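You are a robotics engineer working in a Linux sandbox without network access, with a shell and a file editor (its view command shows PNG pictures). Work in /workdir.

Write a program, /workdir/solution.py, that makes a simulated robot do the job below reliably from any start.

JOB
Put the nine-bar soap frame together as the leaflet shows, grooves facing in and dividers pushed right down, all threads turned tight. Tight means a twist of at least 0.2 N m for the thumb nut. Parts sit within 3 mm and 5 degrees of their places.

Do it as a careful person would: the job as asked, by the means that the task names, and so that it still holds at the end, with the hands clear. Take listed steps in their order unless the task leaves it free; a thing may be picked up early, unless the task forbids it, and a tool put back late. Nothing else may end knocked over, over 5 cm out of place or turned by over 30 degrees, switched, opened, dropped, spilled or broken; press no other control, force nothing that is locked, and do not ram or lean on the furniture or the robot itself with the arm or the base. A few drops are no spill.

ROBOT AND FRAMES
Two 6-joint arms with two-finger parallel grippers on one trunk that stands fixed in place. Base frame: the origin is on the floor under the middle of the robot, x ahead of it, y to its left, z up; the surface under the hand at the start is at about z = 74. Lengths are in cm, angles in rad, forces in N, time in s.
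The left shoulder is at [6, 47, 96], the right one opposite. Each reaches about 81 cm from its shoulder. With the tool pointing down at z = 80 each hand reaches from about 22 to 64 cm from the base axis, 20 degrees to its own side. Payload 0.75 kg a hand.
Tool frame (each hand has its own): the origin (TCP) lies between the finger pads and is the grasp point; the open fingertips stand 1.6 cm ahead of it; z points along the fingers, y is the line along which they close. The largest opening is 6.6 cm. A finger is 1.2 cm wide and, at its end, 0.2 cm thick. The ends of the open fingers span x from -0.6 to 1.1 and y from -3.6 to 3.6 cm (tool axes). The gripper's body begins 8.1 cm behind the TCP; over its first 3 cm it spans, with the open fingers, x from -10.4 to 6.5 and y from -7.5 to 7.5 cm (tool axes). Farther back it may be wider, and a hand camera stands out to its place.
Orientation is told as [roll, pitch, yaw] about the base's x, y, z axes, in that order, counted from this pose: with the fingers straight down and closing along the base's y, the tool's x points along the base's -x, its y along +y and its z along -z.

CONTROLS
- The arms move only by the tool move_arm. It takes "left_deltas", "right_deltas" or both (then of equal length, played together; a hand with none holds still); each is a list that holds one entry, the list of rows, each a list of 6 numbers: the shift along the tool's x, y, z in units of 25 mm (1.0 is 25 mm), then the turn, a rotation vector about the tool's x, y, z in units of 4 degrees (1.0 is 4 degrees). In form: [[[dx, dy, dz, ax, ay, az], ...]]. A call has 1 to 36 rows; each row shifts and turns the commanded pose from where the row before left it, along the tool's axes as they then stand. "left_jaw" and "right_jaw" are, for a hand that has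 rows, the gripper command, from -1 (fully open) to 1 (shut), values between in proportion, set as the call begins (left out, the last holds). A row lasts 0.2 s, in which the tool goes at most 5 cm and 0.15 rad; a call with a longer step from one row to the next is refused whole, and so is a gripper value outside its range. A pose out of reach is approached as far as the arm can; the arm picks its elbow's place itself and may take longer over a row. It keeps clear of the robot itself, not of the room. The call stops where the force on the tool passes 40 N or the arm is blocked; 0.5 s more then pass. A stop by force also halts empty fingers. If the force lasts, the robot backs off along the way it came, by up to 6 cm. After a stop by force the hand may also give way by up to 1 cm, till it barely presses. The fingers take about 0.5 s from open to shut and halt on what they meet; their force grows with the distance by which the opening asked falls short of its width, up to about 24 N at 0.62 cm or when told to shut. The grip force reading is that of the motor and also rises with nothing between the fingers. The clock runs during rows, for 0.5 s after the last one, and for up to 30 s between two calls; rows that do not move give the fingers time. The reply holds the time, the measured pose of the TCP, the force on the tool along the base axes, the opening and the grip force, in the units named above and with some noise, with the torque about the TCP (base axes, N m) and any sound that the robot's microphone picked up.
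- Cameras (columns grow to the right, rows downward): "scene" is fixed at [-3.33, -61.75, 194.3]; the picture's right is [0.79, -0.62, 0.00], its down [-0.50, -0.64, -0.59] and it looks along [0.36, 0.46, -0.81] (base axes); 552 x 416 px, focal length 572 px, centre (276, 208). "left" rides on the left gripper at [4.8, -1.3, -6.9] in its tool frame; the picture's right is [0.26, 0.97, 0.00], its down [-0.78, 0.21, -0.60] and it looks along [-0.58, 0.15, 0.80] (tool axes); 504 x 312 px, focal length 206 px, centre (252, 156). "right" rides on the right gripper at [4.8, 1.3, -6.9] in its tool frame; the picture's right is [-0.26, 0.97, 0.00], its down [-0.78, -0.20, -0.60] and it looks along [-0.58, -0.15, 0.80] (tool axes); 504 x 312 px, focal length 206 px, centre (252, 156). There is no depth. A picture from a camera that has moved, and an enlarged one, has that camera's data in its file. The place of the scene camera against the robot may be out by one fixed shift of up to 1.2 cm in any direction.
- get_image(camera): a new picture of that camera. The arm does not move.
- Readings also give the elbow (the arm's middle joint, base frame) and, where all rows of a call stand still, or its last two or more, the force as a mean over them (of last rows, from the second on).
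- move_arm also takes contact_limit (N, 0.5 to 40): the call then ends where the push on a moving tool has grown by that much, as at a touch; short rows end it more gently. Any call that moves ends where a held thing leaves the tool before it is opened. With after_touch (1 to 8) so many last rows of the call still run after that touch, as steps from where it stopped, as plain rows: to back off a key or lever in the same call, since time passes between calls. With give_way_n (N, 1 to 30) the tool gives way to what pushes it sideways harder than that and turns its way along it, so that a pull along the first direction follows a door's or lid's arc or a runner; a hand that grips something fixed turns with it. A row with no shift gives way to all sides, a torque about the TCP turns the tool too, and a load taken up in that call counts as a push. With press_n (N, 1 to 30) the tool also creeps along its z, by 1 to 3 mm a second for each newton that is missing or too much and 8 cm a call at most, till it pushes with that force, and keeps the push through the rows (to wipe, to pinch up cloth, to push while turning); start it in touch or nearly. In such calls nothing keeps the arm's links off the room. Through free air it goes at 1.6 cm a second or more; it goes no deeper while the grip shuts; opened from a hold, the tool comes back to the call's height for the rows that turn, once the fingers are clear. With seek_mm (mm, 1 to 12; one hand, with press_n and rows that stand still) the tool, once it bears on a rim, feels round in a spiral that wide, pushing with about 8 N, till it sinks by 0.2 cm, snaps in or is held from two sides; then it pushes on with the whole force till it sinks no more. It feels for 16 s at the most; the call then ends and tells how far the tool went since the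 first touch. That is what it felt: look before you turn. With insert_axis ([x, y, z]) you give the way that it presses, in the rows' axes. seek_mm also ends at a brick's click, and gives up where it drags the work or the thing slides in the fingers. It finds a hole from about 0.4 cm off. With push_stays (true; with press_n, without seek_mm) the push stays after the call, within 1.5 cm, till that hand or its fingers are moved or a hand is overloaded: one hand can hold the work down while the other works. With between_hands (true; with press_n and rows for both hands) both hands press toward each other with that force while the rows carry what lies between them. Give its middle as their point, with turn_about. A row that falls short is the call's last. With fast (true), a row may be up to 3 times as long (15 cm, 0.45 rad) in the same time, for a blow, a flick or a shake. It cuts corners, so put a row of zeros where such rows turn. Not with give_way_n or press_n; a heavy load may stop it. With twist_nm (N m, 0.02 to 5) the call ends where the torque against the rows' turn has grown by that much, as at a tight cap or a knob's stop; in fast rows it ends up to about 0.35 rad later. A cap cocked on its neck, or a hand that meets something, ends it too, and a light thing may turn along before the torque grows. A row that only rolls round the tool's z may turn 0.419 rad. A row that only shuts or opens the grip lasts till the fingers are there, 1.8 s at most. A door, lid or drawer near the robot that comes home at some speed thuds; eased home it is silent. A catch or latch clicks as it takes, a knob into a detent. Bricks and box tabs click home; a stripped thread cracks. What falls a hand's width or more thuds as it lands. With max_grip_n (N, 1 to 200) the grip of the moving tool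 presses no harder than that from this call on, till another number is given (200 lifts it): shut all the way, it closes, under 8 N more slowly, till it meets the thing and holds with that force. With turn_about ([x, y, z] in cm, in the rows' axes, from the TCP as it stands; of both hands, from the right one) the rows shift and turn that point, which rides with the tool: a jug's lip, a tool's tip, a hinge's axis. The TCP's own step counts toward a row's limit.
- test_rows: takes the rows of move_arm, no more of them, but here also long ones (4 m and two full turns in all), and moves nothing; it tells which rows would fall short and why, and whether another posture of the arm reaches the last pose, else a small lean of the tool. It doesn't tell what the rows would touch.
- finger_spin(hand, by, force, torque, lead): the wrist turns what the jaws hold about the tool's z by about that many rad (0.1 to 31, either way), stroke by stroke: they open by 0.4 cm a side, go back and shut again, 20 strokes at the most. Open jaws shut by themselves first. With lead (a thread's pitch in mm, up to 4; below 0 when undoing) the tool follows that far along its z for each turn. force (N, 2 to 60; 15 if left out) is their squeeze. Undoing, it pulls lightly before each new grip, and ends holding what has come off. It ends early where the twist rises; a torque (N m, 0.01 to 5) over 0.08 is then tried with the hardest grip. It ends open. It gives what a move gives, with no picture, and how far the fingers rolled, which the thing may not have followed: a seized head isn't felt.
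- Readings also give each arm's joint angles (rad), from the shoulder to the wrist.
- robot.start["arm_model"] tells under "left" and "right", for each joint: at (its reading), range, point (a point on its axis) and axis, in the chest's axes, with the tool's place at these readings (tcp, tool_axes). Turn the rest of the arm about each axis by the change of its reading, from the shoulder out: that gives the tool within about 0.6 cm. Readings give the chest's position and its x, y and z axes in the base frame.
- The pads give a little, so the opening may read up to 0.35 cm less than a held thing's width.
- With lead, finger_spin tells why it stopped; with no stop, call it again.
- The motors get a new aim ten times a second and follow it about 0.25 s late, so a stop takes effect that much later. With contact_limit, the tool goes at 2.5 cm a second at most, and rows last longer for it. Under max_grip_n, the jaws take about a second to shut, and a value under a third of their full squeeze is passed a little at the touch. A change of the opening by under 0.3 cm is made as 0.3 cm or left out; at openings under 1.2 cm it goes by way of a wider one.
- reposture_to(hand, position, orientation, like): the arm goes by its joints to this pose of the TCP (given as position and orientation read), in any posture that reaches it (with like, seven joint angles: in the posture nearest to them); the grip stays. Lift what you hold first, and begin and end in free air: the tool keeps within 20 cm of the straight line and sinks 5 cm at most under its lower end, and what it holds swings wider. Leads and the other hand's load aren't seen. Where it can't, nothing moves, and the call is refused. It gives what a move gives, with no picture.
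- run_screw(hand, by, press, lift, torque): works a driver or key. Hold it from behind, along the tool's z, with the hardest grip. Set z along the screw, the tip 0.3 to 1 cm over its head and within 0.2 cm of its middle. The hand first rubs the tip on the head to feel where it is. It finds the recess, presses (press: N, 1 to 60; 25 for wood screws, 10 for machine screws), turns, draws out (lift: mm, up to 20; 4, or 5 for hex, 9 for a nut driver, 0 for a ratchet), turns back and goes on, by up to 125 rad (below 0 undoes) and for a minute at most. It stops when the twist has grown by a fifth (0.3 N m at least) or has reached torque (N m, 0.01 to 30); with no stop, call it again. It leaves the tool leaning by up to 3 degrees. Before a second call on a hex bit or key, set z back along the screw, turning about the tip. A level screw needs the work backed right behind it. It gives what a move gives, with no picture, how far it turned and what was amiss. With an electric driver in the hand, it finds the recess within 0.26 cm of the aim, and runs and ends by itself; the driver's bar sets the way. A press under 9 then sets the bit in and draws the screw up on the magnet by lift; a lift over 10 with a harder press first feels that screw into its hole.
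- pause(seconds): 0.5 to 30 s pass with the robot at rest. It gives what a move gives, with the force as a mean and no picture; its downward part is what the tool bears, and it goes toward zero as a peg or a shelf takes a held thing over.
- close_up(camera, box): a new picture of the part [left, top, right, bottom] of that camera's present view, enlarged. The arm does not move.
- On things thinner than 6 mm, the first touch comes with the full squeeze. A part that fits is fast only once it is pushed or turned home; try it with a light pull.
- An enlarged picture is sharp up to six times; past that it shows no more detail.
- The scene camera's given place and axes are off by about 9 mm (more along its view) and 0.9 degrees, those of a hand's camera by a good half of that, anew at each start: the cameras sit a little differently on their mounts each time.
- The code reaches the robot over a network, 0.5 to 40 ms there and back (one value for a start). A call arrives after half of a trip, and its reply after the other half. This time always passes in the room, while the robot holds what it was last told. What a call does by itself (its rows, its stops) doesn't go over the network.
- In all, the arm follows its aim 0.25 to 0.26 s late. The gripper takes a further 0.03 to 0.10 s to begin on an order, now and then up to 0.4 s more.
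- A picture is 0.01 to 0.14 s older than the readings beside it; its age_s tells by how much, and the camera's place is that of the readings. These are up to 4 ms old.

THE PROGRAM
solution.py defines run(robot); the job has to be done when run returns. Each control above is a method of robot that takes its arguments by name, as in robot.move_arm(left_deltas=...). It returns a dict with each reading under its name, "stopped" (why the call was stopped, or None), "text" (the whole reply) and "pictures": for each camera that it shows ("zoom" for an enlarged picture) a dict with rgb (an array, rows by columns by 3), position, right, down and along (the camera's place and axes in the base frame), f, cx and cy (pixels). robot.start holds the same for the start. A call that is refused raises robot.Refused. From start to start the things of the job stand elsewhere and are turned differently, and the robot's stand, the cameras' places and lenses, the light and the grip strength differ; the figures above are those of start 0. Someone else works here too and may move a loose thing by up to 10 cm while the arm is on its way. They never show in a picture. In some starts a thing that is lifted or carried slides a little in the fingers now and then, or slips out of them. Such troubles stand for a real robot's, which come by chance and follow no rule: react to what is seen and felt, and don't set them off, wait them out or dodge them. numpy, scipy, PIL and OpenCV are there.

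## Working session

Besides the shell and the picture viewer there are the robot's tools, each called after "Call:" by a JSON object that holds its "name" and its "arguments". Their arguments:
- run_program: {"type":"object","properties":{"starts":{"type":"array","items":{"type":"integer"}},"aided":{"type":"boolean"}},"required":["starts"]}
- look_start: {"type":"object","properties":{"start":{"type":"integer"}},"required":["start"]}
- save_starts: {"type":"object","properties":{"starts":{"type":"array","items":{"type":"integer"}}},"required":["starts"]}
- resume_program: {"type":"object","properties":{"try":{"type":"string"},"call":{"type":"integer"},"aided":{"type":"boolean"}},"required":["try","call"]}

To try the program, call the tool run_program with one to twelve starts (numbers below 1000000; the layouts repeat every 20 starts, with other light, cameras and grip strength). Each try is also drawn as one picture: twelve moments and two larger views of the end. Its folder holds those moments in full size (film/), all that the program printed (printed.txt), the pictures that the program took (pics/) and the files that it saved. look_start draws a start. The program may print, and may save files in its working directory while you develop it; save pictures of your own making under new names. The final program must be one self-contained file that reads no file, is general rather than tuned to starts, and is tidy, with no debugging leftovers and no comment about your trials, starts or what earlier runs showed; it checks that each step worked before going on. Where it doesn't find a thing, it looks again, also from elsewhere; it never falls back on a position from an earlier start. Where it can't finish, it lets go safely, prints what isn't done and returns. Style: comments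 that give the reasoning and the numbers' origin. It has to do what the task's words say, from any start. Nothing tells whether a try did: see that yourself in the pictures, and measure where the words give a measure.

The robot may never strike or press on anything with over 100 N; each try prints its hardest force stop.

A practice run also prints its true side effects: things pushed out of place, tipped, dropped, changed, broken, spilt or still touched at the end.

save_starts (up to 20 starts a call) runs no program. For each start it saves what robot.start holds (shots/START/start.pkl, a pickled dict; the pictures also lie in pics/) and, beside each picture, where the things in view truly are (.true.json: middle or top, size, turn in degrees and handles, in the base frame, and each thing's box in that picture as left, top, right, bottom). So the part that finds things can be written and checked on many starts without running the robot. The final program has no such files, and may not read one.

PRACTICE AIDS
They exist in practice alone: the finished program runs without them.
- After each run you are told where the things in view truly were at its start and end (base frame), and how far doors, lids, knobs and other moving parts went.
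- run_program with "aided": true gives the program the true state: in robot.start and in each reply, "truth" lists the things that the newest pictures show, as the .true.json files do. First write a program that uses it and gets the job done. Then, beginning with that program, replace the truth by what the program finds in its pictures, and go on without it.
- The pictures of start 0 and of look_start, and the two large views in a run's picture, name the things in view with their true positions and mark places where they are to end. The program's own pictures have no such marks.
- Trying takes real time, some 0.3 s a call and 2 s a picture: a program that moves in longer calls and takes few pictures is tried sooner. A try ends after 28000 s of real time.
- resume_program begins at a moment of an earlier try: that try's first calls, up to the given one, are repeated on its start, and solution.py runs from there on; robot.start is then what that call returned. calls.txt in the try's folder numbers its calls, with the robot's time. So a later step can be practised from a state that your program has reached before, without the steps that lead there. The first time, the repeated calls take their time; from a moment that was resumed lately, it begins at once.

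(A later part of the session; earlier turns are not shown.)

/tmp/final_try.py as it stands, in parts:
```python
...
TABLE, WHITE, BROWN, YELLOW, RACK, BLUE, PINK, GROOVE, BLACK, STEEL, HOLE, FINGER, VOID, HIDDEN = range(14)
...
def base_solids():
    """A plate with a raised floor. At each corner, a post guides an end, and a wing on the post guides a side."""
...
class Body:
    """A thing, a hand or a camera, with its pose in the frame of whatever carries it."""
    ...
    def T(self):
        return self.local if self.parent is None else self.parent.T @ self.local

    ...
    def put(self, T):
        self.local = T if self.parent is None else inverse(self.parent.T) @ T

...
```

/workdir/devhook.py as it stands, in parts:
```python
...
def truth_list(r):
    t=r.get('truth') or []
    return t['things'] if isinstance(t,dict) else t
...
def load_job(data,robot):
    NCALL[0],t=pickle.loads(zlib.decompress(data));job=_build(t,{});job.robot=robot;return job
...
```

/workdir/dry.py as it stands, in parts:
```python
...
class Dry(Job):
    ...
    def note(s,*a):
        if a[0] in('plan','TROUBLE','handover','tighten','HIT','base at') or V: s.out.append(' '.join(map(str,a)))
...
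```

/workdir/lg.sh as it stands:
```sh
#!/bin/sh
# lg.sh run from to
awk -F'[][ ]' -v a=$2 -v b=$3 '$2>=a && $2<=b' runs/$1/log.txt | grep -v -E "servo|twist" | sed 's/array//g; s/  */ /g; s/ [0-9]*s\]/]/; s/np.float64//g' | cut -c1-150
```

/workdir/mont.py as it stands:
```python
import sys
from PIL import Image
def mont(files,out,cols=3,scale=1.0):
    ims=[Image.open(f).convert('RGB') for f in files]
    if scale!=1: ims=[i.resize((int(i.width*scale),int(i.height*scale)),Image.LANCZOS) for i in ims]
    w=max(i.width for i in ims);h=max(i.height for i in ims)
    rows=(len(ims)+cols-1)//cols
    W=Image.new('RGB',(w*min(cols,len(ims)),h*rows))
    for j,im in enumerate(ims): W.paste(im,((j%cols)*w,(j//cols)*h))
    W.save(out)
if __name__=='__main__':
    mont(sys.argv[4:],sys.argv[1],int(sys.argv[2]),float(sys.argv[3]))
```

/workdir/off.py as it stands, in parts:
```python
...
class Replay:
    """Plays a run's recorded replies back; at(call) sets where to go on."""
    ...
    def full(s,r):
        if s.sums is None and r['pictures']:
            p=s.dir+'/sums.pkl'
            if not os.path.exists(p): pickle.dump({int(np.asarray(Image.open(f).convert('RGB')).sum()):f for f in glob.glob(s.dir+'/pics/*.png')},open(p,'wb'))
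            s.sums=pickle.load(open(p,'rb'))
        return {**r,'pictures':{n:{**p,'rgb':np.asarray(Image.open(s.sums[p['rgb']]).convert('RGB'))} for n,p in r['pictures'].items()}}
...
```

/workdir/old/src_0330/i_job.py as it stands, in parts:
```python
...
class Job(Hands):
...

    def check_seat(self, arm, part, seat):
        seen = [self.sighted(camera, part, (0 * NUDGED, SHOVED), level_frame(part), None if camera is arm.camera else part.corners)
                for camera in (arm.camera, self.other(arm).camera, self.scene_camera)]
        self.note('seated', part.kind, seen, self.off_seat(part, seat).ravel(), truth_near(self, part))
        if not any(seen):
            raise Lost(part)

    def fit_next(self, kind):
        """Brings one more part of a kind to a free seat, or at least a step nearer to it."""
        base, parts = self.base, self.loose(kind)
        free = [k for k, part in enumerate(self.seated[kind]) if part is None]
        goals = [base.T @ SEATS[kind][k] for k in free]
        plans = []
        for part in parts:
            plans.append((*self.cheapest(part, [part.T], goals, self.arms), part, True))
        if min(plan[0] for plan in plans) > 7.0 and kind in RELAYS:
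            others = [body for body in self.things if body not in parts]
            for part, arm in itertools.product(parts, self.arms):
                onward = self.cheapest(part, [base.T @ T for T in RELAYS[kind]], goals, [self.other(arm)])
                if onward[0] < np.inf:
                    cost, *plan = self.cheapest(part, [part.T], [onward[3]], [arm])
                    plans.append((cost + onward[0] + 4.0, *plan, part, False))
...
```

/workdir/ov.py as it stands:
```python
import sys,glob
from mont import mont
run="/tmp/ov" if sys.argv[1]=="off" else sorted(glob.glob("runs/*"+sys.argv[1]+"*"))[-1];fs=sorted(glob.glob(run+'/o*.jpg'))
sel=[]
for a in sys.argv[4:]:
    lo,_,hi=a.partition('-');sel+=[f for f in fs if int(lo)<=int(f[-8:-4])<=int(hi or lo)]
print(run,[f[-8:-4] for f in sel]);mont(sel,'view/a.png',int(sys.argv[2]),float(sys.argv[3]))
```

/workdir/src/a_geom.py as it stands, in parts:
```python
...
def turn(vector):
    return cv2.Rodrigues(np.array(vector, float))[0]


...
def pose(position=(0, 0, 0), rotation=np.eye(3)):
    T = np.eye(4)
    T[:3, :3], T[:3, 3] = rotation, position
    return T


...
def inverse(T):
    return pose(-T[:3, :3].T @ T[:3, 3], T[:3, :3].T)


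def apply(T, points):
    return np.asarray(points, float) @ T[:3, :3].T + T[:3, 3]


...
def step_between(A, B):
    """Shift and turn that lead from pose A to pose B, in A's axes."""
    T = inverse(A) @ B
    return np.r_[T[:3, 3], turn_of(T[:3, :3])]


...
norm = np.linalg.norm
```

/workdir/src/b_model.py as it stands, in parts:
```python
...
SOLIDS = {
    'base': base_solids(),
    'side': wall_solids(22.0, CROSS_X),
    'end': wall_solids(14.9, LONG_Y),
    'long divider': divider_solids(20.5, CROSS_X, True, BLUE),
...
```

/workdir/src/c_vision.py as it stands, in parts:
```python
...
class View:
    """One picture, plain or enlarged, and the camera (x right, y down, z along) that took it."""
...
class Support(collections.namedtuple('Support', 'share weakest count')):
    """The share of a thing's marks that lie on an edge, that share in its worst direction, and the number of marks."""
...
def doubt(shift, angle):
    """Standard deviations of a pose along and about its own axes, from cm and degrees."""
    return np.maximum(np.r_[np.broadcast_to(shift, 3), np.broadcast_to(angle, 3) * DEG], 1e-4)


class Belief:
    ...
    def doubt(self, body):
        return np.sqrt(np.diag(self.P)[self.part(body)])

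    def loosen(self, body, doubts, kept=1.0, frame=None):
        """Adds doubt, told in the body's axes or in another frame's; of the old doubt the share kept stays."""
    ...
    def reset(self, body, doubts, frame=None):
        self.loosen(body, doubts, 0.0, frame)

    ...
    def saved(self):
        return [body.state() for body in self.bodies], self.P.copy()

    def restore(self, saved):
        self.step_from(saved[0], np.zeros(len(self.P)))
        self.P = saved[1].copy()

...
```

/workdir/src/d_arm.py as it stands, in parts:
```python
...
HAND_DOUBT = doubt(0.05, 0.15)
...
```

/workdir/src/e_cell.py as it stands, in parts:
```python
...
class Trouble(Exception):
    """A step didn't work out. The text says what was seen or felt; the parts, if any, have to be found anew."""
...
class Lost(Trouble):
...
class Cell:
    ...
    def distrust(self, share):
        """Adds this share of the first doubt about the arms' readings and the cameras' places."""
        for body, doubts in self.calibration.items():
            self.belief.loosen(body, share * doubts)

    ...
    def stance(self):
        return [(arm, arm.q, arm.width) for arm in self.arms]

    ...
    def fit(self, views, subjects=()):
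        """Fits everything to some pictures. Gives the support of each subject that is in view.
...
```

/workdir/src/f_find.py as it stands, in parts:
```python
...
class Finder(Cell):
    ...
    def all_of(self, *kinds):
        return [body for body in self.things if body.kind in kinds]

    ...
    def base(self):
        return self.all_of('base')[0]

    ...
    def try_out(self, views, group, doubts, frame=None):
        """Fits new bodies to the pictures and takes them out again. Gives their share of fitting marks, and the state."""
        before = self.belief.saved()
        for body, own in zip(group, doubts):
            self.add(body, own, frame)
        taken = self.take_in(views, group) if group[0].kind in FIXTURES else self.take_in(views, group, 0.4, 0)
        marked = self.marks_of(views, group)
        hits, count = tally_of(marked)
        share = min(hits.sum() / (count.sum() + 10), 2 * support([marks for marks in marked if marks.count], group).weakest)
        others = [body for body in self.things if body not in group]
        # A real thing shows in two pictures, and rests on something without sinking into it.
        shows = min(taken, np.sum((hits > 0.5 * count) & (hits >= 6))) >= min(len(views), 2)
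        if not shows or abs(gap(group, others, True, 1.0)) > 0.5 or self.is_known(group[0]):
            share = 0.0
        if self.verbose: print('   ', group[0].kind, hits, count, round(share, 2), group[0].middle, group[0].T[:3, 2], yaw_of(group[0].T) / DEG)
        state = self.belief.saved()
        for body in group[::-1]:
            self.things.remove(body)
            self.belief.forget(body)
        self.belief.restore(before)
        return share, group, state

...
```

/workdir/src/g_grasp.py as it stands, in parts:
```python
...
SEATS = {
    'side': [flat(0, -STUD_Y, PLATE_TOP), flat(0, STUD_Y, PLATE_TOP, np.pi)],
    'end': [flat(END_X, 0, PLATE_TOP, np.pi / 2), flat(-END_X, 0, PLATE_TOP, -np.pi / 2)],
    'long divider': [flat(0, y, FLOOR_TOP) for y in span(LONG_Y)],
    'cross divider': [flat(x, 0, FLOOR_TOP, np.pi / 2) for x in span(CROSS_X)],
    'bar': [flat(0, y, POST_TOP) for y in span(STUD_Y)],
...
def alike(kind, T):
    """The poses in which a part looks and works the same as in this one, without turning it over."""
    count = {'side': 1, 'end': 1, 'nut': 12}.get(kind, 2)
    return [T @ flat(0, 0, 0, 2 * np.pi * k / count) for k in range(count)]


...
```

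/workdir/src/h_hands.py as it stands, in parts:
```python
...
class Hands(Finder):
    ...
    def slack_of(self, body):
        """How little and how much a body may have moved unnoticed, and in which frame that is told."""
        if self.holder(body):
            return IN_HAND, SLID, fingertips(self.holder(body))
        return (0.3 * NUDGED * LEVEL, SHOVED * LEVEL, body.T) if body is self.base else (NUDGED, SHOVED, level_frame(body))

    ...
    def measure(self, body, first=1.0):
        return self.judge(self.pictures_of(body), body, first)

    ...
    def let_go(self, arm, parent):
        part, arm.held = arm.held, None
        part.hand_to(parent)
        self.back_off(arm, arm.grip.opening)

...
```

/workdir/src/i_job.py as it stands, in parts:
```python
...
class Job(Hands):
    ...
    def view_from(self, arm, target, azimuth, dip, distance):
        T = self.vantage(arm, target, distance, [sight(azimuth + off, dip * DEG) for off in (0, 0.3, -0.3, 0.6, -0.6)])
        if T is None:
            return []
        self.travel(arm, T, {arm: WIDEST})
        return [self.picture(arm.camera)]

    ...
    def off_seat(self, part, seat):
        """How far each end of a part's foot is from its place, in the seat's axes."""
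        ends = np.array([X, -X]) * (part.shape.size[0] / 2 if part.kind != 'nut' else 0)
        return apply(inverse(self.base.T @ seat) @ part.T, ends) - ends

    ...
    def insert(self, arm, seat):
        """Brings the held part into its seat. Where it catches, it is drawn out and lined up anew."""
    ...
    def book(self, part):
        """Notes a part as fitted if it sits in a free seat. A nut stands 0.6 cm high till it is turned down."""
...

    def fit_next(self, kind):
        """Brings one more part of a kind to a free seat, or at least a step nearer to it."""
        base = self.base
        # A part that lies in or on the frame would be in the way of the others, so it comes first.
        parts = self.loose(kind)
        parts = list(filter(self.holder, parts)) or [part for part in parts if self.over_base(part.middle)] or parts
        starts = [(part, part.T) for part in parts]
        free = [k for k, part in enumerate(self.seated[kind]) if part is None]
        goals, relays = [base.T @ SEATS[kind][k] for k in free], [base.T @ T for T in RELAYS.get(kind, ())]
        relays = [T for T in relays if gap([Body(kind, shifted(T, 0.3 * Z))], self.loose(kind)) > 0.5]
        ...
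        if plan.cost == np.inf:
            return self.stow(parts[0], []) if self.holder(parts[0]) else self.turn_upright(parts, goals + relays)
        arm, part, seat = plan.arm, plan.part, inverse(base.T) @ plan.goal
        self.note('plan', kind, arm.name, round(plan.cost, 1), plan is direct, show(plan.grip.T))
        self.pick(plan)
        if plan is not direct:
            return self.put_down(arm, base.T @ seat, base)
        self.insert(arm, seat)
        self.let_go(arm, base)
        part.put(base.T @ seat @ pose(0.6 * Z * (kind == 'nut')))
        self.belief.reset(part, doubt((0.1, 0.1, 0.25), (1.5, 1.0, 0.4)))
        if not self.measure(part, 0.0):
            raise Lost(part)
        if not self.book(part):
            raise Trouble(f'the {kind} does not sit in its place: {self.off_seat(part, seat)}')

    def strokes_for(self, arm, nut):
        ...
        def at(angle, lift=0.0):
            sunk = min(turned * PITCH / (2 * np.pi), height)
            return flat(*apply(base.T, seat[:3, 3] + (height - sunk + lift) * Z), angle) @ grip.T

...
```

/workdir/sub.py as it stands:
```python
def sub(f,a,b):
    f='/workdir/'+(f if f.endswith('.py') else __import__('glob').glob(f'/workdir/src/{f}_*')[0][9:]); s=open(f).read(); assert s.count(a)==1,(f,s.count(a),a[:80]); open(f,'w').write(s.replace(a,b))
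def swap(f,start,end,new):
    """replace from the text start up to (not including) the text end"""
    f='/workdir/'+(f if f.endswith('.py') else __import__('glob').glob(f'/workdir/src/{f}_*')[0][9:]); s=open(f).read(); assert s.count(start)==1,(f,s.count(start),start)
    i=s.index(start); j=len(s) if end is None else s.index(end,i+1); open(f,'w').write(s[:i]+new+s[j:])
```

```bash
cd /workdir && python3 - <<'E'
from off import *
for run,ns,name in(('034_start194',(489,536,543),'clamp bar'),('034_start192',(159,205),'frame side'),('034_start192',(438,),'cross divider')):
    r=Replay(run)
    for n in ns:
        print(run,n,[(t['centre'],t['yaw'],t['tilt']) for t in truth_list(r.log[n][3]) if t['name'] in(name,'frame base')])
E
./lg.sh 034_start192 140 250 | grep -E "judged|down|TROU|seated|entered|wider" | head -40
```

```text
034_start194 489 [([39.3, 2.8, 78.4], -85.0, 0), ([47.4, 3.4, 80.8], 95.0, 0), ([31.4, 2.0, 80.8], -85.0, 0)]
034_start194 536 [([39.3, 2.8, 78.4], -85.0, 0), ([47.4, 3.4, 80.8], 95.0, 0), ([31.4, 2.0, 80.8], -85.0, 0)]
034_start194 543 [([39.3, 2.8, 78.4], -85.0, 0), ([47.4, 3.4, 80.8], 95.0, 0), ([31.4, 2.0, 80.8], -85.0, 0)]
034_start192 159 [([38.0, -2.5, 78.4], -91.0, 0), ([46.0, -2.7, 77.9], -91.0, 0), ([29.9, -2.4, 77.9], 89.0, 0)]
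034_start192 205 [([38.0, -2.5, 78.4], -91.0, 0), ([46.0, -2.6, 77.9], -91.0, 0), ([29.9, -2.4, 77.9], 89.0, 0)]
034_start192 438 [([38.0, -2.5, 78.4], -91.0, 0), ([38.0, -5.7, 78.1], 179.0, 0), ([49.6, -27.5, 76.9], -90.0, 0)]
[143] judged {base: ([ 0.93, 0.9 , 431. ]), side: ([ 0.87, 0.84, 476. ])}
[151] judged {base: ([ 0.9 , 0.86, 371. ]), side: ([ 0.87, 0.88, 465. ])}
[151] entered [ 0.08 -0.13 3.33 0.08 -0.19 3.25]
[153] down [-0.16 -0.19 0. -0.16 -0.1 0.11]
[159] judged {base: ([ 0.77, 0.66, 613. ]), side: ([ 0.85, 0.83, 506. ])}
[159] TROUBLE the side does not sit in its place: [[-0.28 -0.01 0.16]
[167] judged {base: ([ 0.94, 0.92, 142. ]), side: ([ 0.92, 0.72, 58. ])}
[169] judged {base: ([ 0.9 , 0.88, 126. ]), side: ([ 0.84, 0.57, 85. ])}
[182] judged {base: ([ 0.87, 0.86, 437. ]), side: ([ 0.92, 0.9 , 238. ])}
[186] judged {base: ([ 0.82, 0.79, 534. ]), side: ([ 0.86, 0.81, 257. ])}
[190] judged {base: ([ 0.83, 0.82, 538. ]), side: ([ 0.89, 0.84, 260. ])}
[197] judged {base: ([ 0.81, 0.75, 559. ]), side: ([ 0.82, 0.8 , 192. ])}
[197] entered [-0.07 0.06 3.56 -0.07 0.12 3.65]
[199] down [ 0.09 -0.28 0.11 0.09 -0.25 0. ]
[205] judged {base: ([ 0.83, 0.77, 664. ]), side: ([ 0.66, 0.66, 273. ])}
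[205] TROUBLE the side does not sit in its place: [[-0.13 0.01 0.14]
[214] judged {base: ([ 0.9 , 0.78, 230. ]), side: ([ 0.88, 0.55, 76. ])}
[216] judged {base: ([ 0.95, 0.9 , 216. ]), side: ([ 0.85, 0.43, 81. ])}
[226] judged {base: ([ 0.85, 0.82, 788. ]), side: ([ 0.83, 0.79, 332. ])}
[230] judged {base: ([ 0.84, 0.83, 772. ]), side: ([ 0.82, 0.78, 336. ])}
[234] judged {base: ([ 0.85, 0.83, 780. ]), side: ([ 0.82, 0.75, 333. ])}
[241] judged {base: ([ 0.84, 0.85, 773. ]), side: ([ 0.88, 0.81, 279. ])}
[241] entered [ 0.01 -0.1 3.46 0.01 -0.1 3.36]
[243] down [ 0.15 0.05 0.13 0.15 0.01 -0.01]
[249] wider side [ 0.87 0.51 278. ] [ 0.92 0.77 280. ]
[249] judged {base: ([ 0.87, 0.87, 867. ]), side: ([ 0.92, 0.77, 280. ])}
[249] seated side [0.06 0.03 0.05 0.06 0.03 0.06] TRUE [46.1, -2.5, 77.9] y-91.0 t0
```

```bash
cd /workdir && cat > t16.py <<'E'
# seat check: tight against free, on recorded pictures. t16.py run...
from off import *
import re
def views_at(j,r,n):
    cams={v:k for k,v in j.cameras.items()};vs=[]
    while r.log[n][1]=='close_up' and len(vs)<3:
        e=r.log[n];vs.insert(0,View(r.full(e[3])['pictures']['zoom'],cams[e[2]['camera']],j.stance()));n-=1
    return vs
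def trial(j,views,part,T,d):
    before=j.belief.saved()
    part.local=T;j.belief.reset(part,d);j.belief.loosen(j.base,j.slack_of(j.base)[0]);j.distrust(.03)
    for a in j.arms: j.belief.loosen(a.hand,HAND_DOUBT*.7)
    s=j.fit(views,[j.base,part]);loc=part.local;j.belief.restore(before)
    return s.get(part,Support(0,0,0)),s.get(j.base,Support(0,0,0)),loc
TIGHTD=doubt((0.06,0.05,0.03),(0.7,0.1,0.2));FREE=doubt((0.1,0.1,0.25),(1.5,1.0,0.4))
os.makedirs('/tmp/ov2',exist_ok=True);os.chdir('/tmp/ov2');Cell.fit=_fit if '_fit' in globals() else __import__('off')._fit
for run in sys.argv[1:]:
    r=Replay(run)
    for line in open(r.dir+'/log.txt'):
        m=re.match(r'\[(\d+) \d+s\] (seated|TROUBLE the) (side|end|long divider|cross divider|bar) (does not sit|\[)',line)
        if not m: continue
        n,kind=int(m[1]),m[3];f=f'{r.dir}/{"ck" if m[2]=="seated" else "tr"}{n:04d}.bin'
        if not os.path.exists(f) or r.log[n][1]!='close_up': continue
        j=load_job(open(f,'rb').read(),r);views=views_at(j,r,n)
        hand=min(j.arms,key=lambda a:a.hand.at[2]+0.3*norm(a.hand.at-j.base.at))
        cands=[p for p in j.all_of(kind) if p.parent is j.base]
        part=min(cands,key=lambda p:min(norm((p.middle-a.hand.at)[:2]) for a in j.arms))
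        seat=min((U for T in SEATS[kind] for U in alike(kind,T)),key=lambda U:norm(step_between(U,part.local)))
        L=part.shape.size[0]/2
        out=[]
        for name,T in(('ok',seat),('hi',seat@pose(-.4*Z)),('t1',seat@pose(-.25*Z,turn(Y*.25/L))),('t2',seat@pose(-.25*Z,turn(-Y*.25/L)))):
            A,Ab,_=trial(j,views,part,T,TIGHTD);B,Bb,loc=trial(j,views,part,T,FREE)
            ends=np.array([X,-X])*L;off_=np.abs(apply(inverse(T)@loc,ends)-ends).max()
            out.append(f'{name} A{A.share:.2f}/{A.weakest:.2f} d{B.share-A.share:+.2f}/{B.weakest-A.weakest:+.2f}/{Bb.share-Ab.share:+.2f} o{off_:.2f}')
        print(run[-3:],n,m[2][:4],kind[:5].ljust(5),len(views),' | '.join(out),flush=True)
E
export OPENBLAS_NUM_THREADS=1; (timeout 570 python3 t16.py 034_start194 034_start180 034_start189 > /tmp/d1.txt 2>&1 &) ; timeout 570 python3 t16.py 034_start192 033_start161 034_start184 > /tmp/d2.txt 2>&1; sleep 20; cat /tmp/d1.txt /tmp/d2.txt | cut -c1-190
```

```text
194 76 seat side  3 ok A0.90/0.75 d+0.00/+0.03/+0.00 o0.06 | hi A0.35/0.10 d+0.56/+0.70/+0.06 o0.44 | t1 A0.65/0.50 d+0.26/+0.28/-0.01 o0.56 | t2 A0.64/0.54 d+0.27/+0.28/+0.02 o0.54
194 111 seat side  3 ok A0.84/0.67 d-0.06/-0.22/+0.01 o0.15 | hi A0.59/0.29 d+0.24/+0.36/+0.01 o0.45 | t1 A0.72/0.30 d-0.10/-0.02/-0.02 o0.12 | t2 A0.72/0.42 d+0.09/+0.19/+0.01 o0.55
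194 144 seat end   3 ok A0.81/0.75 d-0.00/-0.00/-0.02 o0.13 | hi A0.50/0.24 d+0.39/+0.65/-0.02 o0.45 | t1 A0.65/0.33 d+0.25/+0.56/-0.03 o0.52 | t2 A0.60/0.40 d+0.20/+0.33/-0.01 o0.62
194 262 seat end   3 ok A0.94/0.84 d-0.00/-0.01/-0.01 o0.09 | hi A0.43/0.14 d+0.51/+0.70/+0.01 o0.44 | t1 A0.60/0.42 d+0.26/+0.41/+0.01 o0.48 | t2 A0.64/0.50 d+0.30/+0.35/+0.01 o0.51
194 299 seat long  3 ok A0.86/0.85 d+0.00/+0.00/-0.00 o0.11 | hi A0.63/0.42 d+0.19/+0.35/+0.00 o0.41 | t1 A0.68/0.55 d+0.14/+0.24/+0.00 o0.49 | t2 A0.70/0.55 d+0.15/+0.27/+0.01 o0.51
194 331 seat long  3 ok A0.77/0.63 d+0.01/-0.00/+0.00 o0.10 | hi A0.56/0.23 d+0.22/+0.40/+0.01 o0.44 | t1 A0.62/0.37 d+0.15/+0.27/+0.00 o0.53 | t2 A0.65/0.34 d+0.12/+0.29/-0.00 o0.54
194 372 seat cross 3 ok A0.81/0.81 d-0.01/-0.01/-0.00 o0.11 | hi A0.13/0.05 d+0.68/+0.76/+0.01 o0.49 | t1 A0.33/0.30 d+0.48/+0.51/-0.00 o0.57 | t2 A0.30/0.25 d+0.50/+0.55/+0.01 o0.53
194 416 seat cross 3 ok A0.92/0.87 d-0.00/-0.00/-0.00 o0.12 | hi A0.21/0.07 d+0.71/+0.80/+0.02 o0.46 | t1 A0.47/0.42 d+0.45/+0.40/+0.00 o0.54 | t2 A0.41/0.33 d+0.51/+0.54/+0.01 o0.56
194 451 seat bar   3 ok A0.92/0.92 d+0.00/+0.00/-0.00 o0.11 | hi A0.44/0.36 d+0.48/+0.56/-0.00 o0.43 | t1 A0.62/0.52 d+0.30/+0.40/-0.00 o0.53 | t2 A0.65/0.55 d+0.28/+0.37/-0.00 o0.53
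194 489 TROU bar   3 ok A0.90/0.89 d+0.01/+0.00/-0.00 o0.08 | hi A0.75/0.55 d+0.15/+0.34/+0.00 o0.35 | t1 A0.86/0.68 d+0.04/+0.21/+0.00 o0.29 | t2 A0.78/0.64 d+0.12/+0.25/+0.01 o0.56
194 536 TROU bar   3 ok A0.90/0.85 d+0.01/-0.04/+0.00 o0.15 | hi A0.38/0.25 d-0.11/-0.03/-0.00 o0.00 | t1 A0.75/0.57 d+0.11/+0.28/+0.01 o0.48 | t2 A0.64/0.55 d-0.00/+0.00/+0.00 o0.51
180 94 seat side  3 ok A0.92/0.93 d-0.01/-0.00/+0.00 o0.05 | hi A0.70/0.72 d+0.23/+0.21/+0.02 o0.45 | t1 A0.69/0.50 d+0.23/+0.42/+0.00 o0.51 | t2 A0.62/0.37 d+0.29/+0.55/+0.01 o0.54
180 153 seat side  3 ok A0.94/0.94 d-0.00/-0.00/-0.01 o0.05 | hi A0.58/0.17 d+0.38/+0.78/+0.03 o0.44 | t1 A0.72/0.45 d+0.24/+0.51/+0.01 o0.54 | t2 A0.80/0.63 d+0.14/+0.31/+0.04 o0.54
180 184 seat end   2 ok A0.78/0.60 d+0.03/+0.03/-0.01 o0.07 | hi A0.78/0.29 d-0.02/+0.31/-0.01 o0.73 | t1 A0.75/0.23 d+0.02/+0.19/-0.01 o0.63 | t2 A0.77/0.34 d+0.08/+0.34/-0.00 o0.48
180 218 seat end   3 ok A0.90/0.91 d-0.00/-0.01/+0.01 o0.09 | hi A0.55/0.16 d+0.34/+0.74/+0.03 o0.46 | t1 A0.63/0.32 d+0.27/+0.58/+0.02 o0.54 | t2 A0.76/0.59 d+0.15/+0.32/+0.00 o0.55
180 253 seat long  3 ok A0.93/0.91 d-0.00/-0.02/+0.01 o0.12 | hi A0.35/0.08 d+0.59/+0.83/+0.01 o0.51 | t1 A0.65/0.46 d+0.29/+0.45/+0.05 o0.53 | t2 A0.65/0.52 d+0.28/+0.37/+0.02 o0.59
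180 286 seat long  3 ok A0.95/0.91 d-0.01/-0.02/+0.00 o0.10 | hi A0.71/0.57 d+0.24/+0.35/+0.01 o0.46 | t1 A0.88/0.84 d+0.07/+0.07/+0.01 o0.53 | t2 A0.80/0.57 d+0.15/+0.35/+0.02 o0.55
180 315 seat cross 2 ok A0.88/0.69 d-0.00/+0.03/+0.01 o0.09 | hi A0.58/0.41 d+0.31/+0.30/+0.01 o0.47 | t1 A0.65/0.56 d+0.21/+0.08/+0.02 o0.55 | t2 A0.63/0.52 d+0.21/+0.22/+0.01 o0.41
180 356 seat cross 3 ok A0.72/0.71 d+0.00/-0.00/-0.00 o0.10 | hi A0.61/0.53 d-0.03/-0.04/-0.00 o0.17 | t1 A0.62/0.49 d+0.02/-0.03/+0.00 o0.13 | t2 A0.64/0.49 d-0.02/+0.05/+0.00 o0.18
180 405 seat bar   3 ok A0.80/0.73 d+0.01/-0.00/+0.00 o0.07 | hi A0.30/0.17 d+0.51/+0.56/+0.00 o0.45 | t1 A0.40/0.29 d+0.40/+0.44/+0.01 o0.55 | t2 A0.54/0.45 d+0.26/+0.28/+0.00 o0.52
180 472 seat bar   3 ok A0.97/0.94 d-0.01/-0.01/+0.00 o0.12 | hi A0.66/0.20 d+0.29/+0.73/+0.01 o0.44 | t1 A0.91/0.71 d+0.05/+0.12/+0.00 o0.49 | t2 A0.72/0.30 d+0.25/+0.64/+0.01 o0.51
189 73 seat side  3 ok A0.91/0.91 d+0.00/+0.00/-0.01 o0.05 | hi A0.58/0.18 d+0.35/+0.73/+0.01 o0.43 | t1 A0.72/0.47 d+0.20/+0.43/+0.01 o0.53 | t2 A0.74/0.50 d+0.18/+0.39/-0.00 o0.53
189 141 seat side  3 ok A0.94/0.93 d-0.00/+0.00/-0.00 o0.06 | hi A0.89/0.87 d+0.05/+0.06/+0.01 o0.45 | t1 A0.75/0.59 d+0.18/+0.33/+0.01 o0.54 | t2 A0.86/0.79 d+0.08/+0.13/+0.01 o0.53
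189 191 seat end   3 ok A0.89/0.68 d-0.00/-0.07/+0.00 o0.06 | hi A0.31/0.29 d+0.59/+0.32/+0.01 o0.45 | t1 A0.75/0.40 d+0.15/+0.23/+0.01 o0.53 | t2 A0.47/0.33 d+0.43/+0.27/+0.02 o0.54
189 233 seat end   2 ok A0.87/0.84 d+0.05/+0.05/-0.02 o0.07 | hi A0.52/0.19 d+0.13/+0.28/+0.00 o0.80 | t1 A0.64/0.45 d+0.28/+0.45/-0.01 o0.51 | t2 A0.73/0.55 d+0.14/+0.30/-0.01 o0.48
189 273 seat long  3 ok A0.91/0.83 d+0.00/+0.03/+0.00 o0.12 | hi A0.62/0.58 d+0.29/+0.31/+0.01 o0.49 | t1 A0.48/0.43 d+0.43/+0.44/+0.00 o0.59 | t2 A0.47/0.24 d+0.44/+0.60/+0.00 o0.54
189 308 seat long  3 ok A0.85/0.80 d-0.01/-0.01/-0.00 o0.18 | hi A0.58/0.57 d+0.26/+0.21/+0.01 o0.45 | t1 A0.60/0.59 d+0.25/+0.20/+0.01 o0.54 | t2 A0.65/0.58 d+0.20/+0.23/-0.00 o0.53
189 341 seat cross 3 ok A0.86/0.84 d-0.00/-0.05/+0.02 o0.18 | hi A0.58/0.51 d+0.30/+0.24/+0.02 o0.51 | t1 A0.65/0.59 d+0.23/+0.19/+0.01 o0.53 | t2 A0.60/0.54 d+0.25/+0.19/+0.01 o0.55
189 380 seat cross 3 ok A0.86/0.76 d-0.02/+0.03/+0.00 o0.08 | hi A0.54/0.54 d+0.30/+0.17/+0.02 o0.47 | t1 A0.53/0.45 d+0.33/+0.26/+0.00 o0.53 | t2 A0.58/0.50 d+0.27/+0.25/+0.00 o0.55
192 120 seat side  3 ok A0.78/0.59 d+0.00/-0.02/+0.00 o0.07 | hi A0.40/0.17 d+0.37/+0.40/+0.01 o0.44 | t1 A0.60/0.51 d+0.19/+0.10/+0.01 o0.54 | t2 A0.59/0.42 d+0.19/+0.20/+0.01 o0.53
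192 159 TROU side  3 ok A0.87/0.86 d+0.01/+0.03/+0.01 o0.08 | hi A0.79/0.67 d+0.09/+0.21/+0.08 o0.51 | t1 A0.75/0.69 d+0.08/+0.13/+0.04 o0.54 | t2 A0.80/0.72 d+0.07/+0.14/+0.03 o0.57
192 205 TROU side  3 ok A0.61/0.61 d-0.26/-0.28/+0.02 o0.00 | hi A0.63/0.19 d-0.12/+0.32/+0.00 o0.00 | t1 A0.66/0.40 d+0.00/-0.05/-0.01 o0.57 | t2 A0.64/0.26 d+0.06/+0.31/+0.00 o0.48
192 249 seat side  3 ok A0.92/0.77 d+0.01/-0.00/+0.00 o0.05 | hi A0.83/0.44 d+0.09/+0.33/+0.01 o0.44 | t1 A0.88/0.57 d+0.02/+0.16/+0.01 o0.45 | t2 A0.85/0.39 d+0.06/+0.38/+0.01 o0.54
192 280 seat end   3 ok A0.88/0.86 d+0.01/+0.00/+0.00 o0.12 | hi A0.53/0.09 d+0.35/+0.77/-0.01 o0.43 | t1 A0.63/0.40 d+0.07/+0.19/+0.00 o0.29 | t2 A0.55/0.32 d+0.34/+0.54/-0.02 o0.50
192 337 seat end   3 ok A0.94/0.91 d+0.01/+0.00/+0.00 o0.09 | hi A0.67/0.32 d+0.26/+0.58/+0.01 o0.44 | t1 A0.78/0.61 d+0.17/+0.32/-0.01 o0.53 | t2 A0.76/0.55 d+0.18/+0.36/+0.00 o0.50
192 373 seat long  3 ok A0.78/0.76 d-0.00/-0.00/+0.01 o0.15 | hi A0.66/0.45 d+0.11/+0.30/-0.00 o0.44 | t1 A0.72/0.57 d+0.04/+0.08/+0.00 o0.31 | t2 A0.72/0.58 d+0.05/+0.17/+0.00 o0.53
192 403 seat long  3 ok A0.74/0.61 d-0.01/-0.01/-0.02 o0.13 | hi A0.59/0.34 d+0.15/+0.27/-0.00 o0.45 | t1 A0.60/0.39 d+0.15/+0.23/-0.01 o0.54 | t2 A0.68/0.45 d+0.05/+0.15/-0.00 o0.53
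192 438 TROU cross 3 ok A0.52/0.27 d-0.01/+0.23/-0.00 o0.00 | hi A0.40/0.42 d+0.03/+0.03/-0.01 o0.00 | t1 A0.49/0.38 d-0.17/-0.05/-0.00 o0.00 | t2 A0.58/0.36 d-0.00/+0.22/+0.01 o0.40
192 493 seat cross 3 ok A0.73/0.72 d+0.02/+0.03/-0.01 o0.15 | hi A0.18/0.08 d+0.57/+0.67/+0.01 o0.54 | t1 A0.20/0.11 d+0.54/+0.61/+0.01 o0.45 | t2 A0.32/0.33 d+0.42/+0.42/+0.01 o0.60
192 532 seat cross 3 ok A0.74/0.74 d+0.03/+0.03/+0.00 o0.09 | hi A0.26/0.14 d+0.53/+0.60/+0.01 o0.48 | t1 A0.47/0.48 d+0.31/+0.30/+0.01 o0.55 | t2 A0.40/0.35 d+0.38/+0.42/+0.01 o0.57
192 567 seat bar   3 ok A0.93/0.92 d+0.01/+0.00/-0.00 o0.10 | hi A0.37/0.11 d+0.56/+0.81/+0.01 o0.46 | t1 A0.65/0.46 d+0.29/+0.47/-0.00 o0.55 | t2 A0.65/0.48 d+0.29/+0.44/-0.00 o0.54
192 618 seat bar   3 ok A0.77/0.75 d+0.01/+0.01/-0.00 o0.07 | hi A0.66/0.53 d+0.10/+0.22/-0.00 o0.44 | t1 A0.77/0.76 d+0.00/+0.01/-0.00 o0.09 | t2 A0.70/0.58 d+0.07/+0.17/+0.00 o0.52
161 126 TROU side  2 ok A0.76/0.33 d+0.06/+0.27/+0.01 o0.48 | hi A0.75/0.24 d-0.01/+0.03/+0.01 o0.18 | t1 A0.75/0.26 d+0.02/+0.19/+0.00 o0.28 | t2 A0.85/0.46 d+0.00/+0.14/+0.02 o0.48
161 160 seat side  2 ok A0.86/0.65 d+0.02/+0.01/+0.01 o0.09 | hi A0.43/0.19 d+0.42/+0.40/+0.00 o0.50 | t1 A0.64/0.54 d+0.23/+0.14/+0.01 o0.56 | t2 A0.61/0.42 d+0.27/+0.24/+0.01 o0.54
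161 235 seat side  3 ok A0.88/0.71 d+0.01/+0.02/+0.01 o0.04 | hi A0.85/0.57 d+0.03/+0.10/+0.00 o0.64 | t1 A0.88/0.62 d+0.00/+0.14/+0.00 o0.58 | t2 A0.82/0.56 d+0.05/+0.16/+0.00 o0.51
161 298 TROU end   2 ok A0.55/0.47 d+0.02/-0.01/-0.00 o0.22 | hi A0.49/0.39 d+0.04/+0.03/+0.11 o0.00 | t1 A0.51/0.40 d-0.02/-0.10/+0.11 o0.00 | t2 A0.57/0.42 d-0.01/+0.01/+0.10 o0.58
161 351 seat end   2 ok A0.87/0.78 d-0.00/-0.00/-0.00 o0.14 | hi A0.69/0.27 d+0.18/+0.51/-0.06 o0.40 | t1 A0.71/0.42 d+0.16/+0.37/+0.03 o0.49 | t2 A0.74/0.46 d-0.02/-0.09/+0.02 o0.44
184 97 seat side  3 ok A0.94/0.93 d-0.00/-0.01/-0.01 o0.12 | hi A0.56/0.15 d+0.38/+0.76/+0.01 o0.47 | t1 A0.73/0.52 d+0.22/+0.41/-0.04 o0.56 | t2 A0.51/0.40 d+0.45/+0.53/-0.01 o0.54
184 133 seat side  3 ok A0.93/0.92 d-0.00/-0.01/+0.00 o0.04 | hi A0.50/0.16 d+0.43/+0.77/+0.01 o0.44 | t1 A0.65/0.40 d+0.28/+0.53/+0.02 o0.53 | t2 A0.82/0.70 d+0.13/+0.22/+0.02 o0.54
184 182 seat end   3 ok A0.82/0.70 d+0.00/-0.00/-0.00 o0.11 | hi A0.53/0.34 d+0.30/+0.36/+0.02 o0.42 | t1 A0.62/0.49 d+0.21/+0.20/+0.02 o0.50 | t2 A0.61/0.43 d+0.21/+0.27/+0.01 o0.52
184 219 seat end   3 ok A0.84/0.85 d-0.00/+0.00/+0.01 o0.10 | hi A0.82/0.77 d+0.03/+0.08/-0.00 o0.43 | t1 A0.64/0.42 d+0.20/+0.43/+0.01 o0.56 | t2 A0.72/0.63 d-0.11/-0.16/+0.02 o0.55
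184 255 seat long  3 ok A0.86/0.86 d+0.02/+0.02/+0.01 o0.18 | hi A0.35/0.09 d+0.59/+0.83/+0.02 o0.45 | t1 A0.62/0.47 d+0.25/+0.40/+0.02 o0.57 | t2 A0.70/0.63 d+0.17/+0.23/+0.02 o0.53
184 287 seat long  3 ok A0.89/0.88 d+0.03/+0.03/-0.00 o0.18 | hi A0.57/0.41 d+0.31/+0.46/-0.00 o0.46 | t1 A0.65/0.53 d+0.25/+0.37/+0.00 o0.55 | t2 A0.85/0.85 d+0.04/+0.04/+0.01 o0.53
184 355 seat cross 3 ok A0.86/0.83 d+0.01/+0.01/+0.08 o0.16 | hi A0.44/0.28 d+0.43/+0.58/+0.00 o0.46 | t1 A0.49/0.35 d+0.37/+0.49/-0.00 o0.53 | t2 A0.57/0.47 d+0.27/+0.32/+0.08 o0.41
184 386 seat cross 3 ok A0.83/0.83 d-0.00/-0.00/+0.01 o0.12 | hi A0.51/0.34 d+0.33/+0.50/+0.01 o0.52 | t1 A0.58/0.48 d+0.24/+0.34/+0.01 o0.59 | t2 A0.55/0.43 d+0.29/+0.41/+0.00 o0.51
184 420 seat bar   3 ok A0.92/0.87 d+0.00/+0.03/+0.00 o0.10 | hi A0.35/0.33 d+0.57/+0.56/-0.00 o0.46 | t1 A0.40/0.31 d+0.51/+0.56/-0.01 o0.56 | t2 A0.64/0.59 d+0.28/+0.27/-0.00 o0.48
184 460 seat bar   3 ok A0.92/0.86 d+0.01/+0.01/-0.00 o0.17 | hi A0.41/0.21 d+0.53/+0.65/+0.01 o0.46 | t1 A0.46/0.40 d+0.48/+0.46/-0.00 o0.55 | t2 A0.30/0.31 d+0.63/+0.51/+0.00 o0.56
```

```bash
cd /workdir && cat > /tmp/p.py <<'E'
from sub import *
sub('b',"""    'base': base_solids(),
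""","""    'base': base_solids(),
    'base without studs': [solid for solid in base_solids() if solid.tint != STEEL],
""")
sub('f',"""        others = [body for body in self.things if body not in group]
        # A real thing shows in two pictures, and rests on something without sinking into it.
""","""        others = [Body('base without studs', body.T) if body.kind == 'base' else body for body in self.things if body not in group]
        # A real thing shows in two pictures, and rests on something without sinking into it; only a stud goes through.
""")
E
python3 - < /tmp/p.py; cat t15.py; ./lg.sh 034_start194 543 584; python3 ov.py 034_start192 3 0.5 203-205 436-438
```

```text
from views import *
import io,contextlib
for a in sys.argv[1:]:
    st,c,l=a.split(':');t0=time.time()
    j,views,lost=case('032_start'+st,int(c),int(l));old=list(j.things)
    j.review(views,lost.middle*(1,1,0)+75*Z)
    for b in j.things:
        if b not in old: print('==',a,b.kind,b.middle,'x',b.T[:3,0],'z',b.T[:3,2],truth_near(j,b),f'{time.time()-t0:.0f}s')
    print('== missing',j.missing())
[543] judged {base: ([ 0.9 , 0.88, 1645. ]), bar: ([ 0.71, 0.22, 273. ])}
[543] TROUBLE a bar is not where it was
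[554] relocated bar ['bar']
[558] relocated bar ['bar']
[562] relocated bar ['bar']
[582] found ['bar']
[582] TROUBLE a bar is nowhere to be seen
runs/034_start192 ['0203', '0204', '0205', '0436', '0437', '0438']
```

View /workdir/view/a.png

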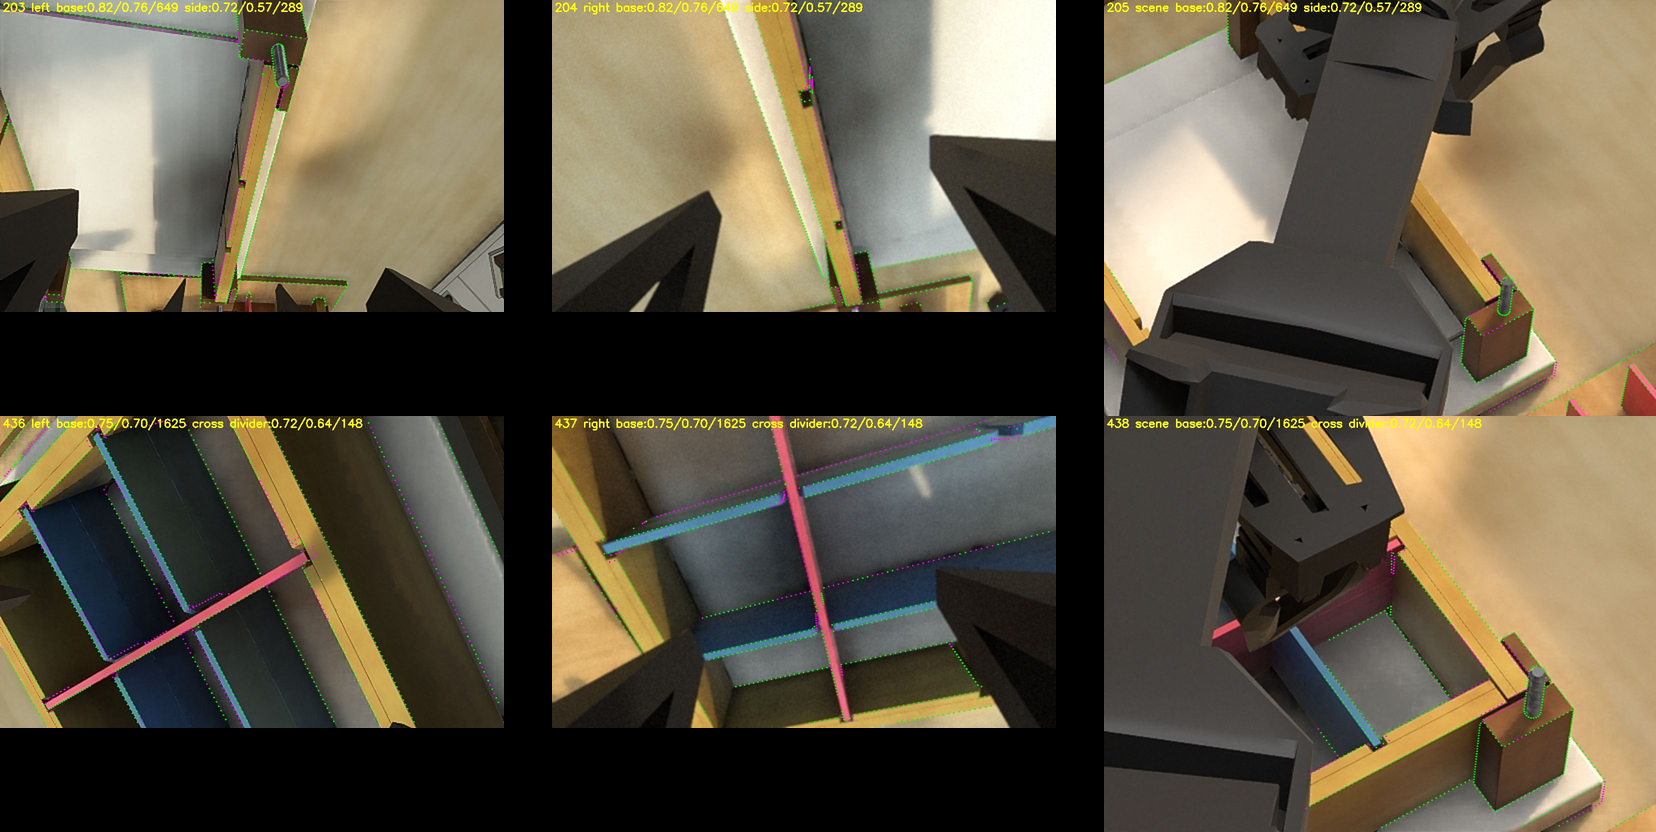

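```bash
cd /workdir && sed -i "s/'032_start'+st/st/" t15.py && OPENBLAS_NUM_THREADS=1 python3 t15.py 034_start194:543:554 2>&1 | tail -8
```

```text
== 034_start194:543:554 bar [47.17  3.16 80.86] x [-0.09  1.   -0.  ] z [0.02 0.   1.  ] TRUE [47.4, 3.4, 80.8] y95.0 t0 43s
== missing []
```

```bash
cd /workdir && cat > /tmp/p.py <<'E'
from sub import *
sub('i',"""        self.let_go(arm, base)
        part.put(base.T @ seat @ pose(0.6 * Z * (kind == 'nut')))
        self.belief.reset(part, doubt((0.1, 0.1, 0.25), (1.5, 1.0, 0.4)))
        if not self.measure(part, 0.0):
            raise Lost(part)
        if not self.book(part):
            raise Trouble(f'the {kind} does not sit in its place: {self.off_seat(part, seat)}')
""","""        self.let_go(arm, base)
        self.check_seat(arm, part, seat)
""")
sub('i',"""    def fit_next(self, kind):
""","""    def check_seat(self, arm, part, seat):
        \"\"\"Sees whether a part that was let go sits in its seat.

        From straight above, its height may seem 4 mm off. So if it looks wrong, a look from the side has the last word.
        \"\"\"
        for from_side in (False, True):
            if from_side:
                across = part.T[:3, 1] * np.sign(part.T[:3, 1] @ (part.at - arm.mount.at))
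                azimuth = np.arctan2(across[1], across[0])
                self.view_from(arm, part.middle, azimuth, 50, 24) or self.view_from(arm, part.middle, azimuth + np.pi, 60, 24)
                self.distrust(0.04)
            part.local = seat @ pose(0.6 * Z * (part.kind == 'nut'))
            self.belief.reset(part, doubt((0.1, 0.1, 0.25), (1.5, 1.0, 0.4)))
            seen = self.measure(part, 0.0)
            self.note('check', from_side, self.off_seat(part, seat).ravel())
            if seen and self.book(part):
                return
        raise Trouble(f'the {part.kind} does not sit in its place') if seen else Lost(part)

    def fit_next(self, kind):
""")
E
python3 - < /tmp/p.py; ./lg.sh 034_start189 1040 1075; ./lg.sh 034_start184 290 325;  ./lg.sh 034_start180 408 425; ./lg.sh 034_start192 705 735
```

```text
[1041] shut nut 2.54 [-0.49 0.58 0.23] [45.11 -0.29 61.75]
[1047] shut nut 2.57 [-0.49 0.73 0.35] [51.74 -0.1 70.94]
[1058] shut nut 2.41 [-0.21 0.89 0.96] [51.42 -0.08 71.44]
[1062] TROUBLE the left hand stays 1.7 cm short of [56. 3. 84.]
[1067] tighten left [-0.63 0. 2.46] [ 0. 144. 0.] 0.87 0.3372877888991752
[1068] stand by right 0.9 True
[1070] judged {base: ([ 0.94, 0.93, 530. ]), nut: ([ 0.87, 0.85, 237. ])}
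[291] judged {base: ([ 0.9 , 0.85, 178. ]), cross divider: ([ 0.83, 0.73, 110. ])}
[295] shut cross divider 0.23 [ 0.03 0.03 -0. ] [0.23 0.06 0.36]
[298] stand by left 0.7 True
[302] judged {base: ([ 0.8 , 0.78, 2184. ]), cross divider: ([ 0.42, 0.38, 346. ])}
[305] in hand [0.14 0.18 0.28 0.47 0.63 0.6 0.28 0.23 0.24]
[308] judged {base: ([ 0.8 , 0.78, 2160. ]), cross divider: ([ 0.33, 0.24, 343. ])}
[308] TROUBLE a cross divider is not where it was
[310] plan cross divider right 0.3 True [0.35 0. 3.85] [ 0. 180. 0.]
[313] stand by left 0.7 True
[317] judged {base: ([ 0.8 , 0.77, 2386. ]), cross divider: ([ 0.33, 0.27, 405. ])}
[320] in hand [0.3 0.29 0.33 0.47 0.53 0.42 0.28 0.23 0.24]
[323] judged {base: ([ 0.8 , 0.79, 2369. ]), cross divider: ([ 0.34, 0.26, 421. ])}
[323] TROUBLE a cross divider is not where it was
[325] plan cross divider right 3.1 True [0.35 0. 3.85] [ 0. 180. 0.]
[408] judged {base: ([ 0.92, 0.9 , 147. ]), bar: ([ 1. , 0.94, 131. ])}
[410] judged {base: ([ 0.84, 0.82, 85. ]), bar: ([ 0.94, 0.93, 161. ])}
[413] shut bar 1.96 [-0.04 0.11 -0.04] [ 0.11 -0.19 0.16]
[415] stand by right 0.6 True
[419] judged {base: ([ 0.82, 0.78, 1772. ]), bar: ([ 0.9 , 0.88, 649. ])}
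[419] over bar [0.09 0.08 5.36 0.09 0.09 5.18]
[419] TROUBLE the bar has turned in the fingers so that it cannot be put in
[420] plan bar left 8.3 False [-1.5 0.14 2.18] [173.83 0.32 11.93]
[421] stand by right 0.7 True
[425] judged {base: ([ 0.79, 0.77, 1634. ]), bar: ([ 0.9 , 0.89, 443. ])}
[705] in hand [0.5 0.56 0.5 0.53 0.46 0.45 0.49 0.41 0.41]
[708] judged {base: ([ 0.86, 0.84, 1167. ]), nut: ([ 0.67, 0.52, 140. ])}
[708] entered [-0.27 0.25 1.45 -0.27 0.25 1.45]
[712] wider base [ 0.53 0.49 1158. ] [ 0.68 0.67 1155. ]
[712] wider nut [ 0.33 0.34 144. ] [ 0.5 0.44 133. ]
[712] judged {base: ([ 0.68, 0.67, 1168. ]), nut: ([ 0.5 , 0.44, 133. ])}
[715] in hand [0.32 0.46 0.49 0.5 0.54 0.5 0.44 0.43 0.41]
[718] wider base [ 0.51 0.45 1445. ] [ 0.64 0.61 1443. ]
[718] judged {base: ([ 0.64, 0.61, 1443. ]), nut: ([ 0.42, 0.23, 147. ])}
[718] TROUBLE a nut is not where it was
[720] plan nut left 0.0 True [-0.66 0.64 0.97] [143.52 -55.67 55.89]
[721] stand by right 0.78 True
[724] wider base [ 0.07 0.11 259. ] [ 0.49 0.34 152. ]
[724] judged {base: ([ 0.49, 0.34, 152. ]), nut: ([ 0.4 , 0.39, 142. ])}
[727] in hand [0.4 0.38 0.43 0.36 0.45 0.47 0.58 0.6 0.56]
[729] wider base [ 0.1 0.13 207. ] [ 0.54 0.41 322. ]
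[729] judged {base: ([ 0.54, 0.41, 322. ]), nut: ([ 0.93, 0.91, 136. ])}
[729] over nut [ 0.94 -0.13 7.45 0.94 -0.13 7.45]
[732] judged {base: ([ 0.73, 0.72, 917. ]), nut: ([ 0.95, 0.92, 133. ])}
[732] over nut [1.6 1.55 2.7 1.6 1.55 2.7 ]
[735] judged {base: ([ 0.79, 0.78, 687. ]), nut: ([ 0.8 , 0.78, 123. ])}
[735] over nut [0.2 0.11 2.37 0.2 0.11 2.37]
```

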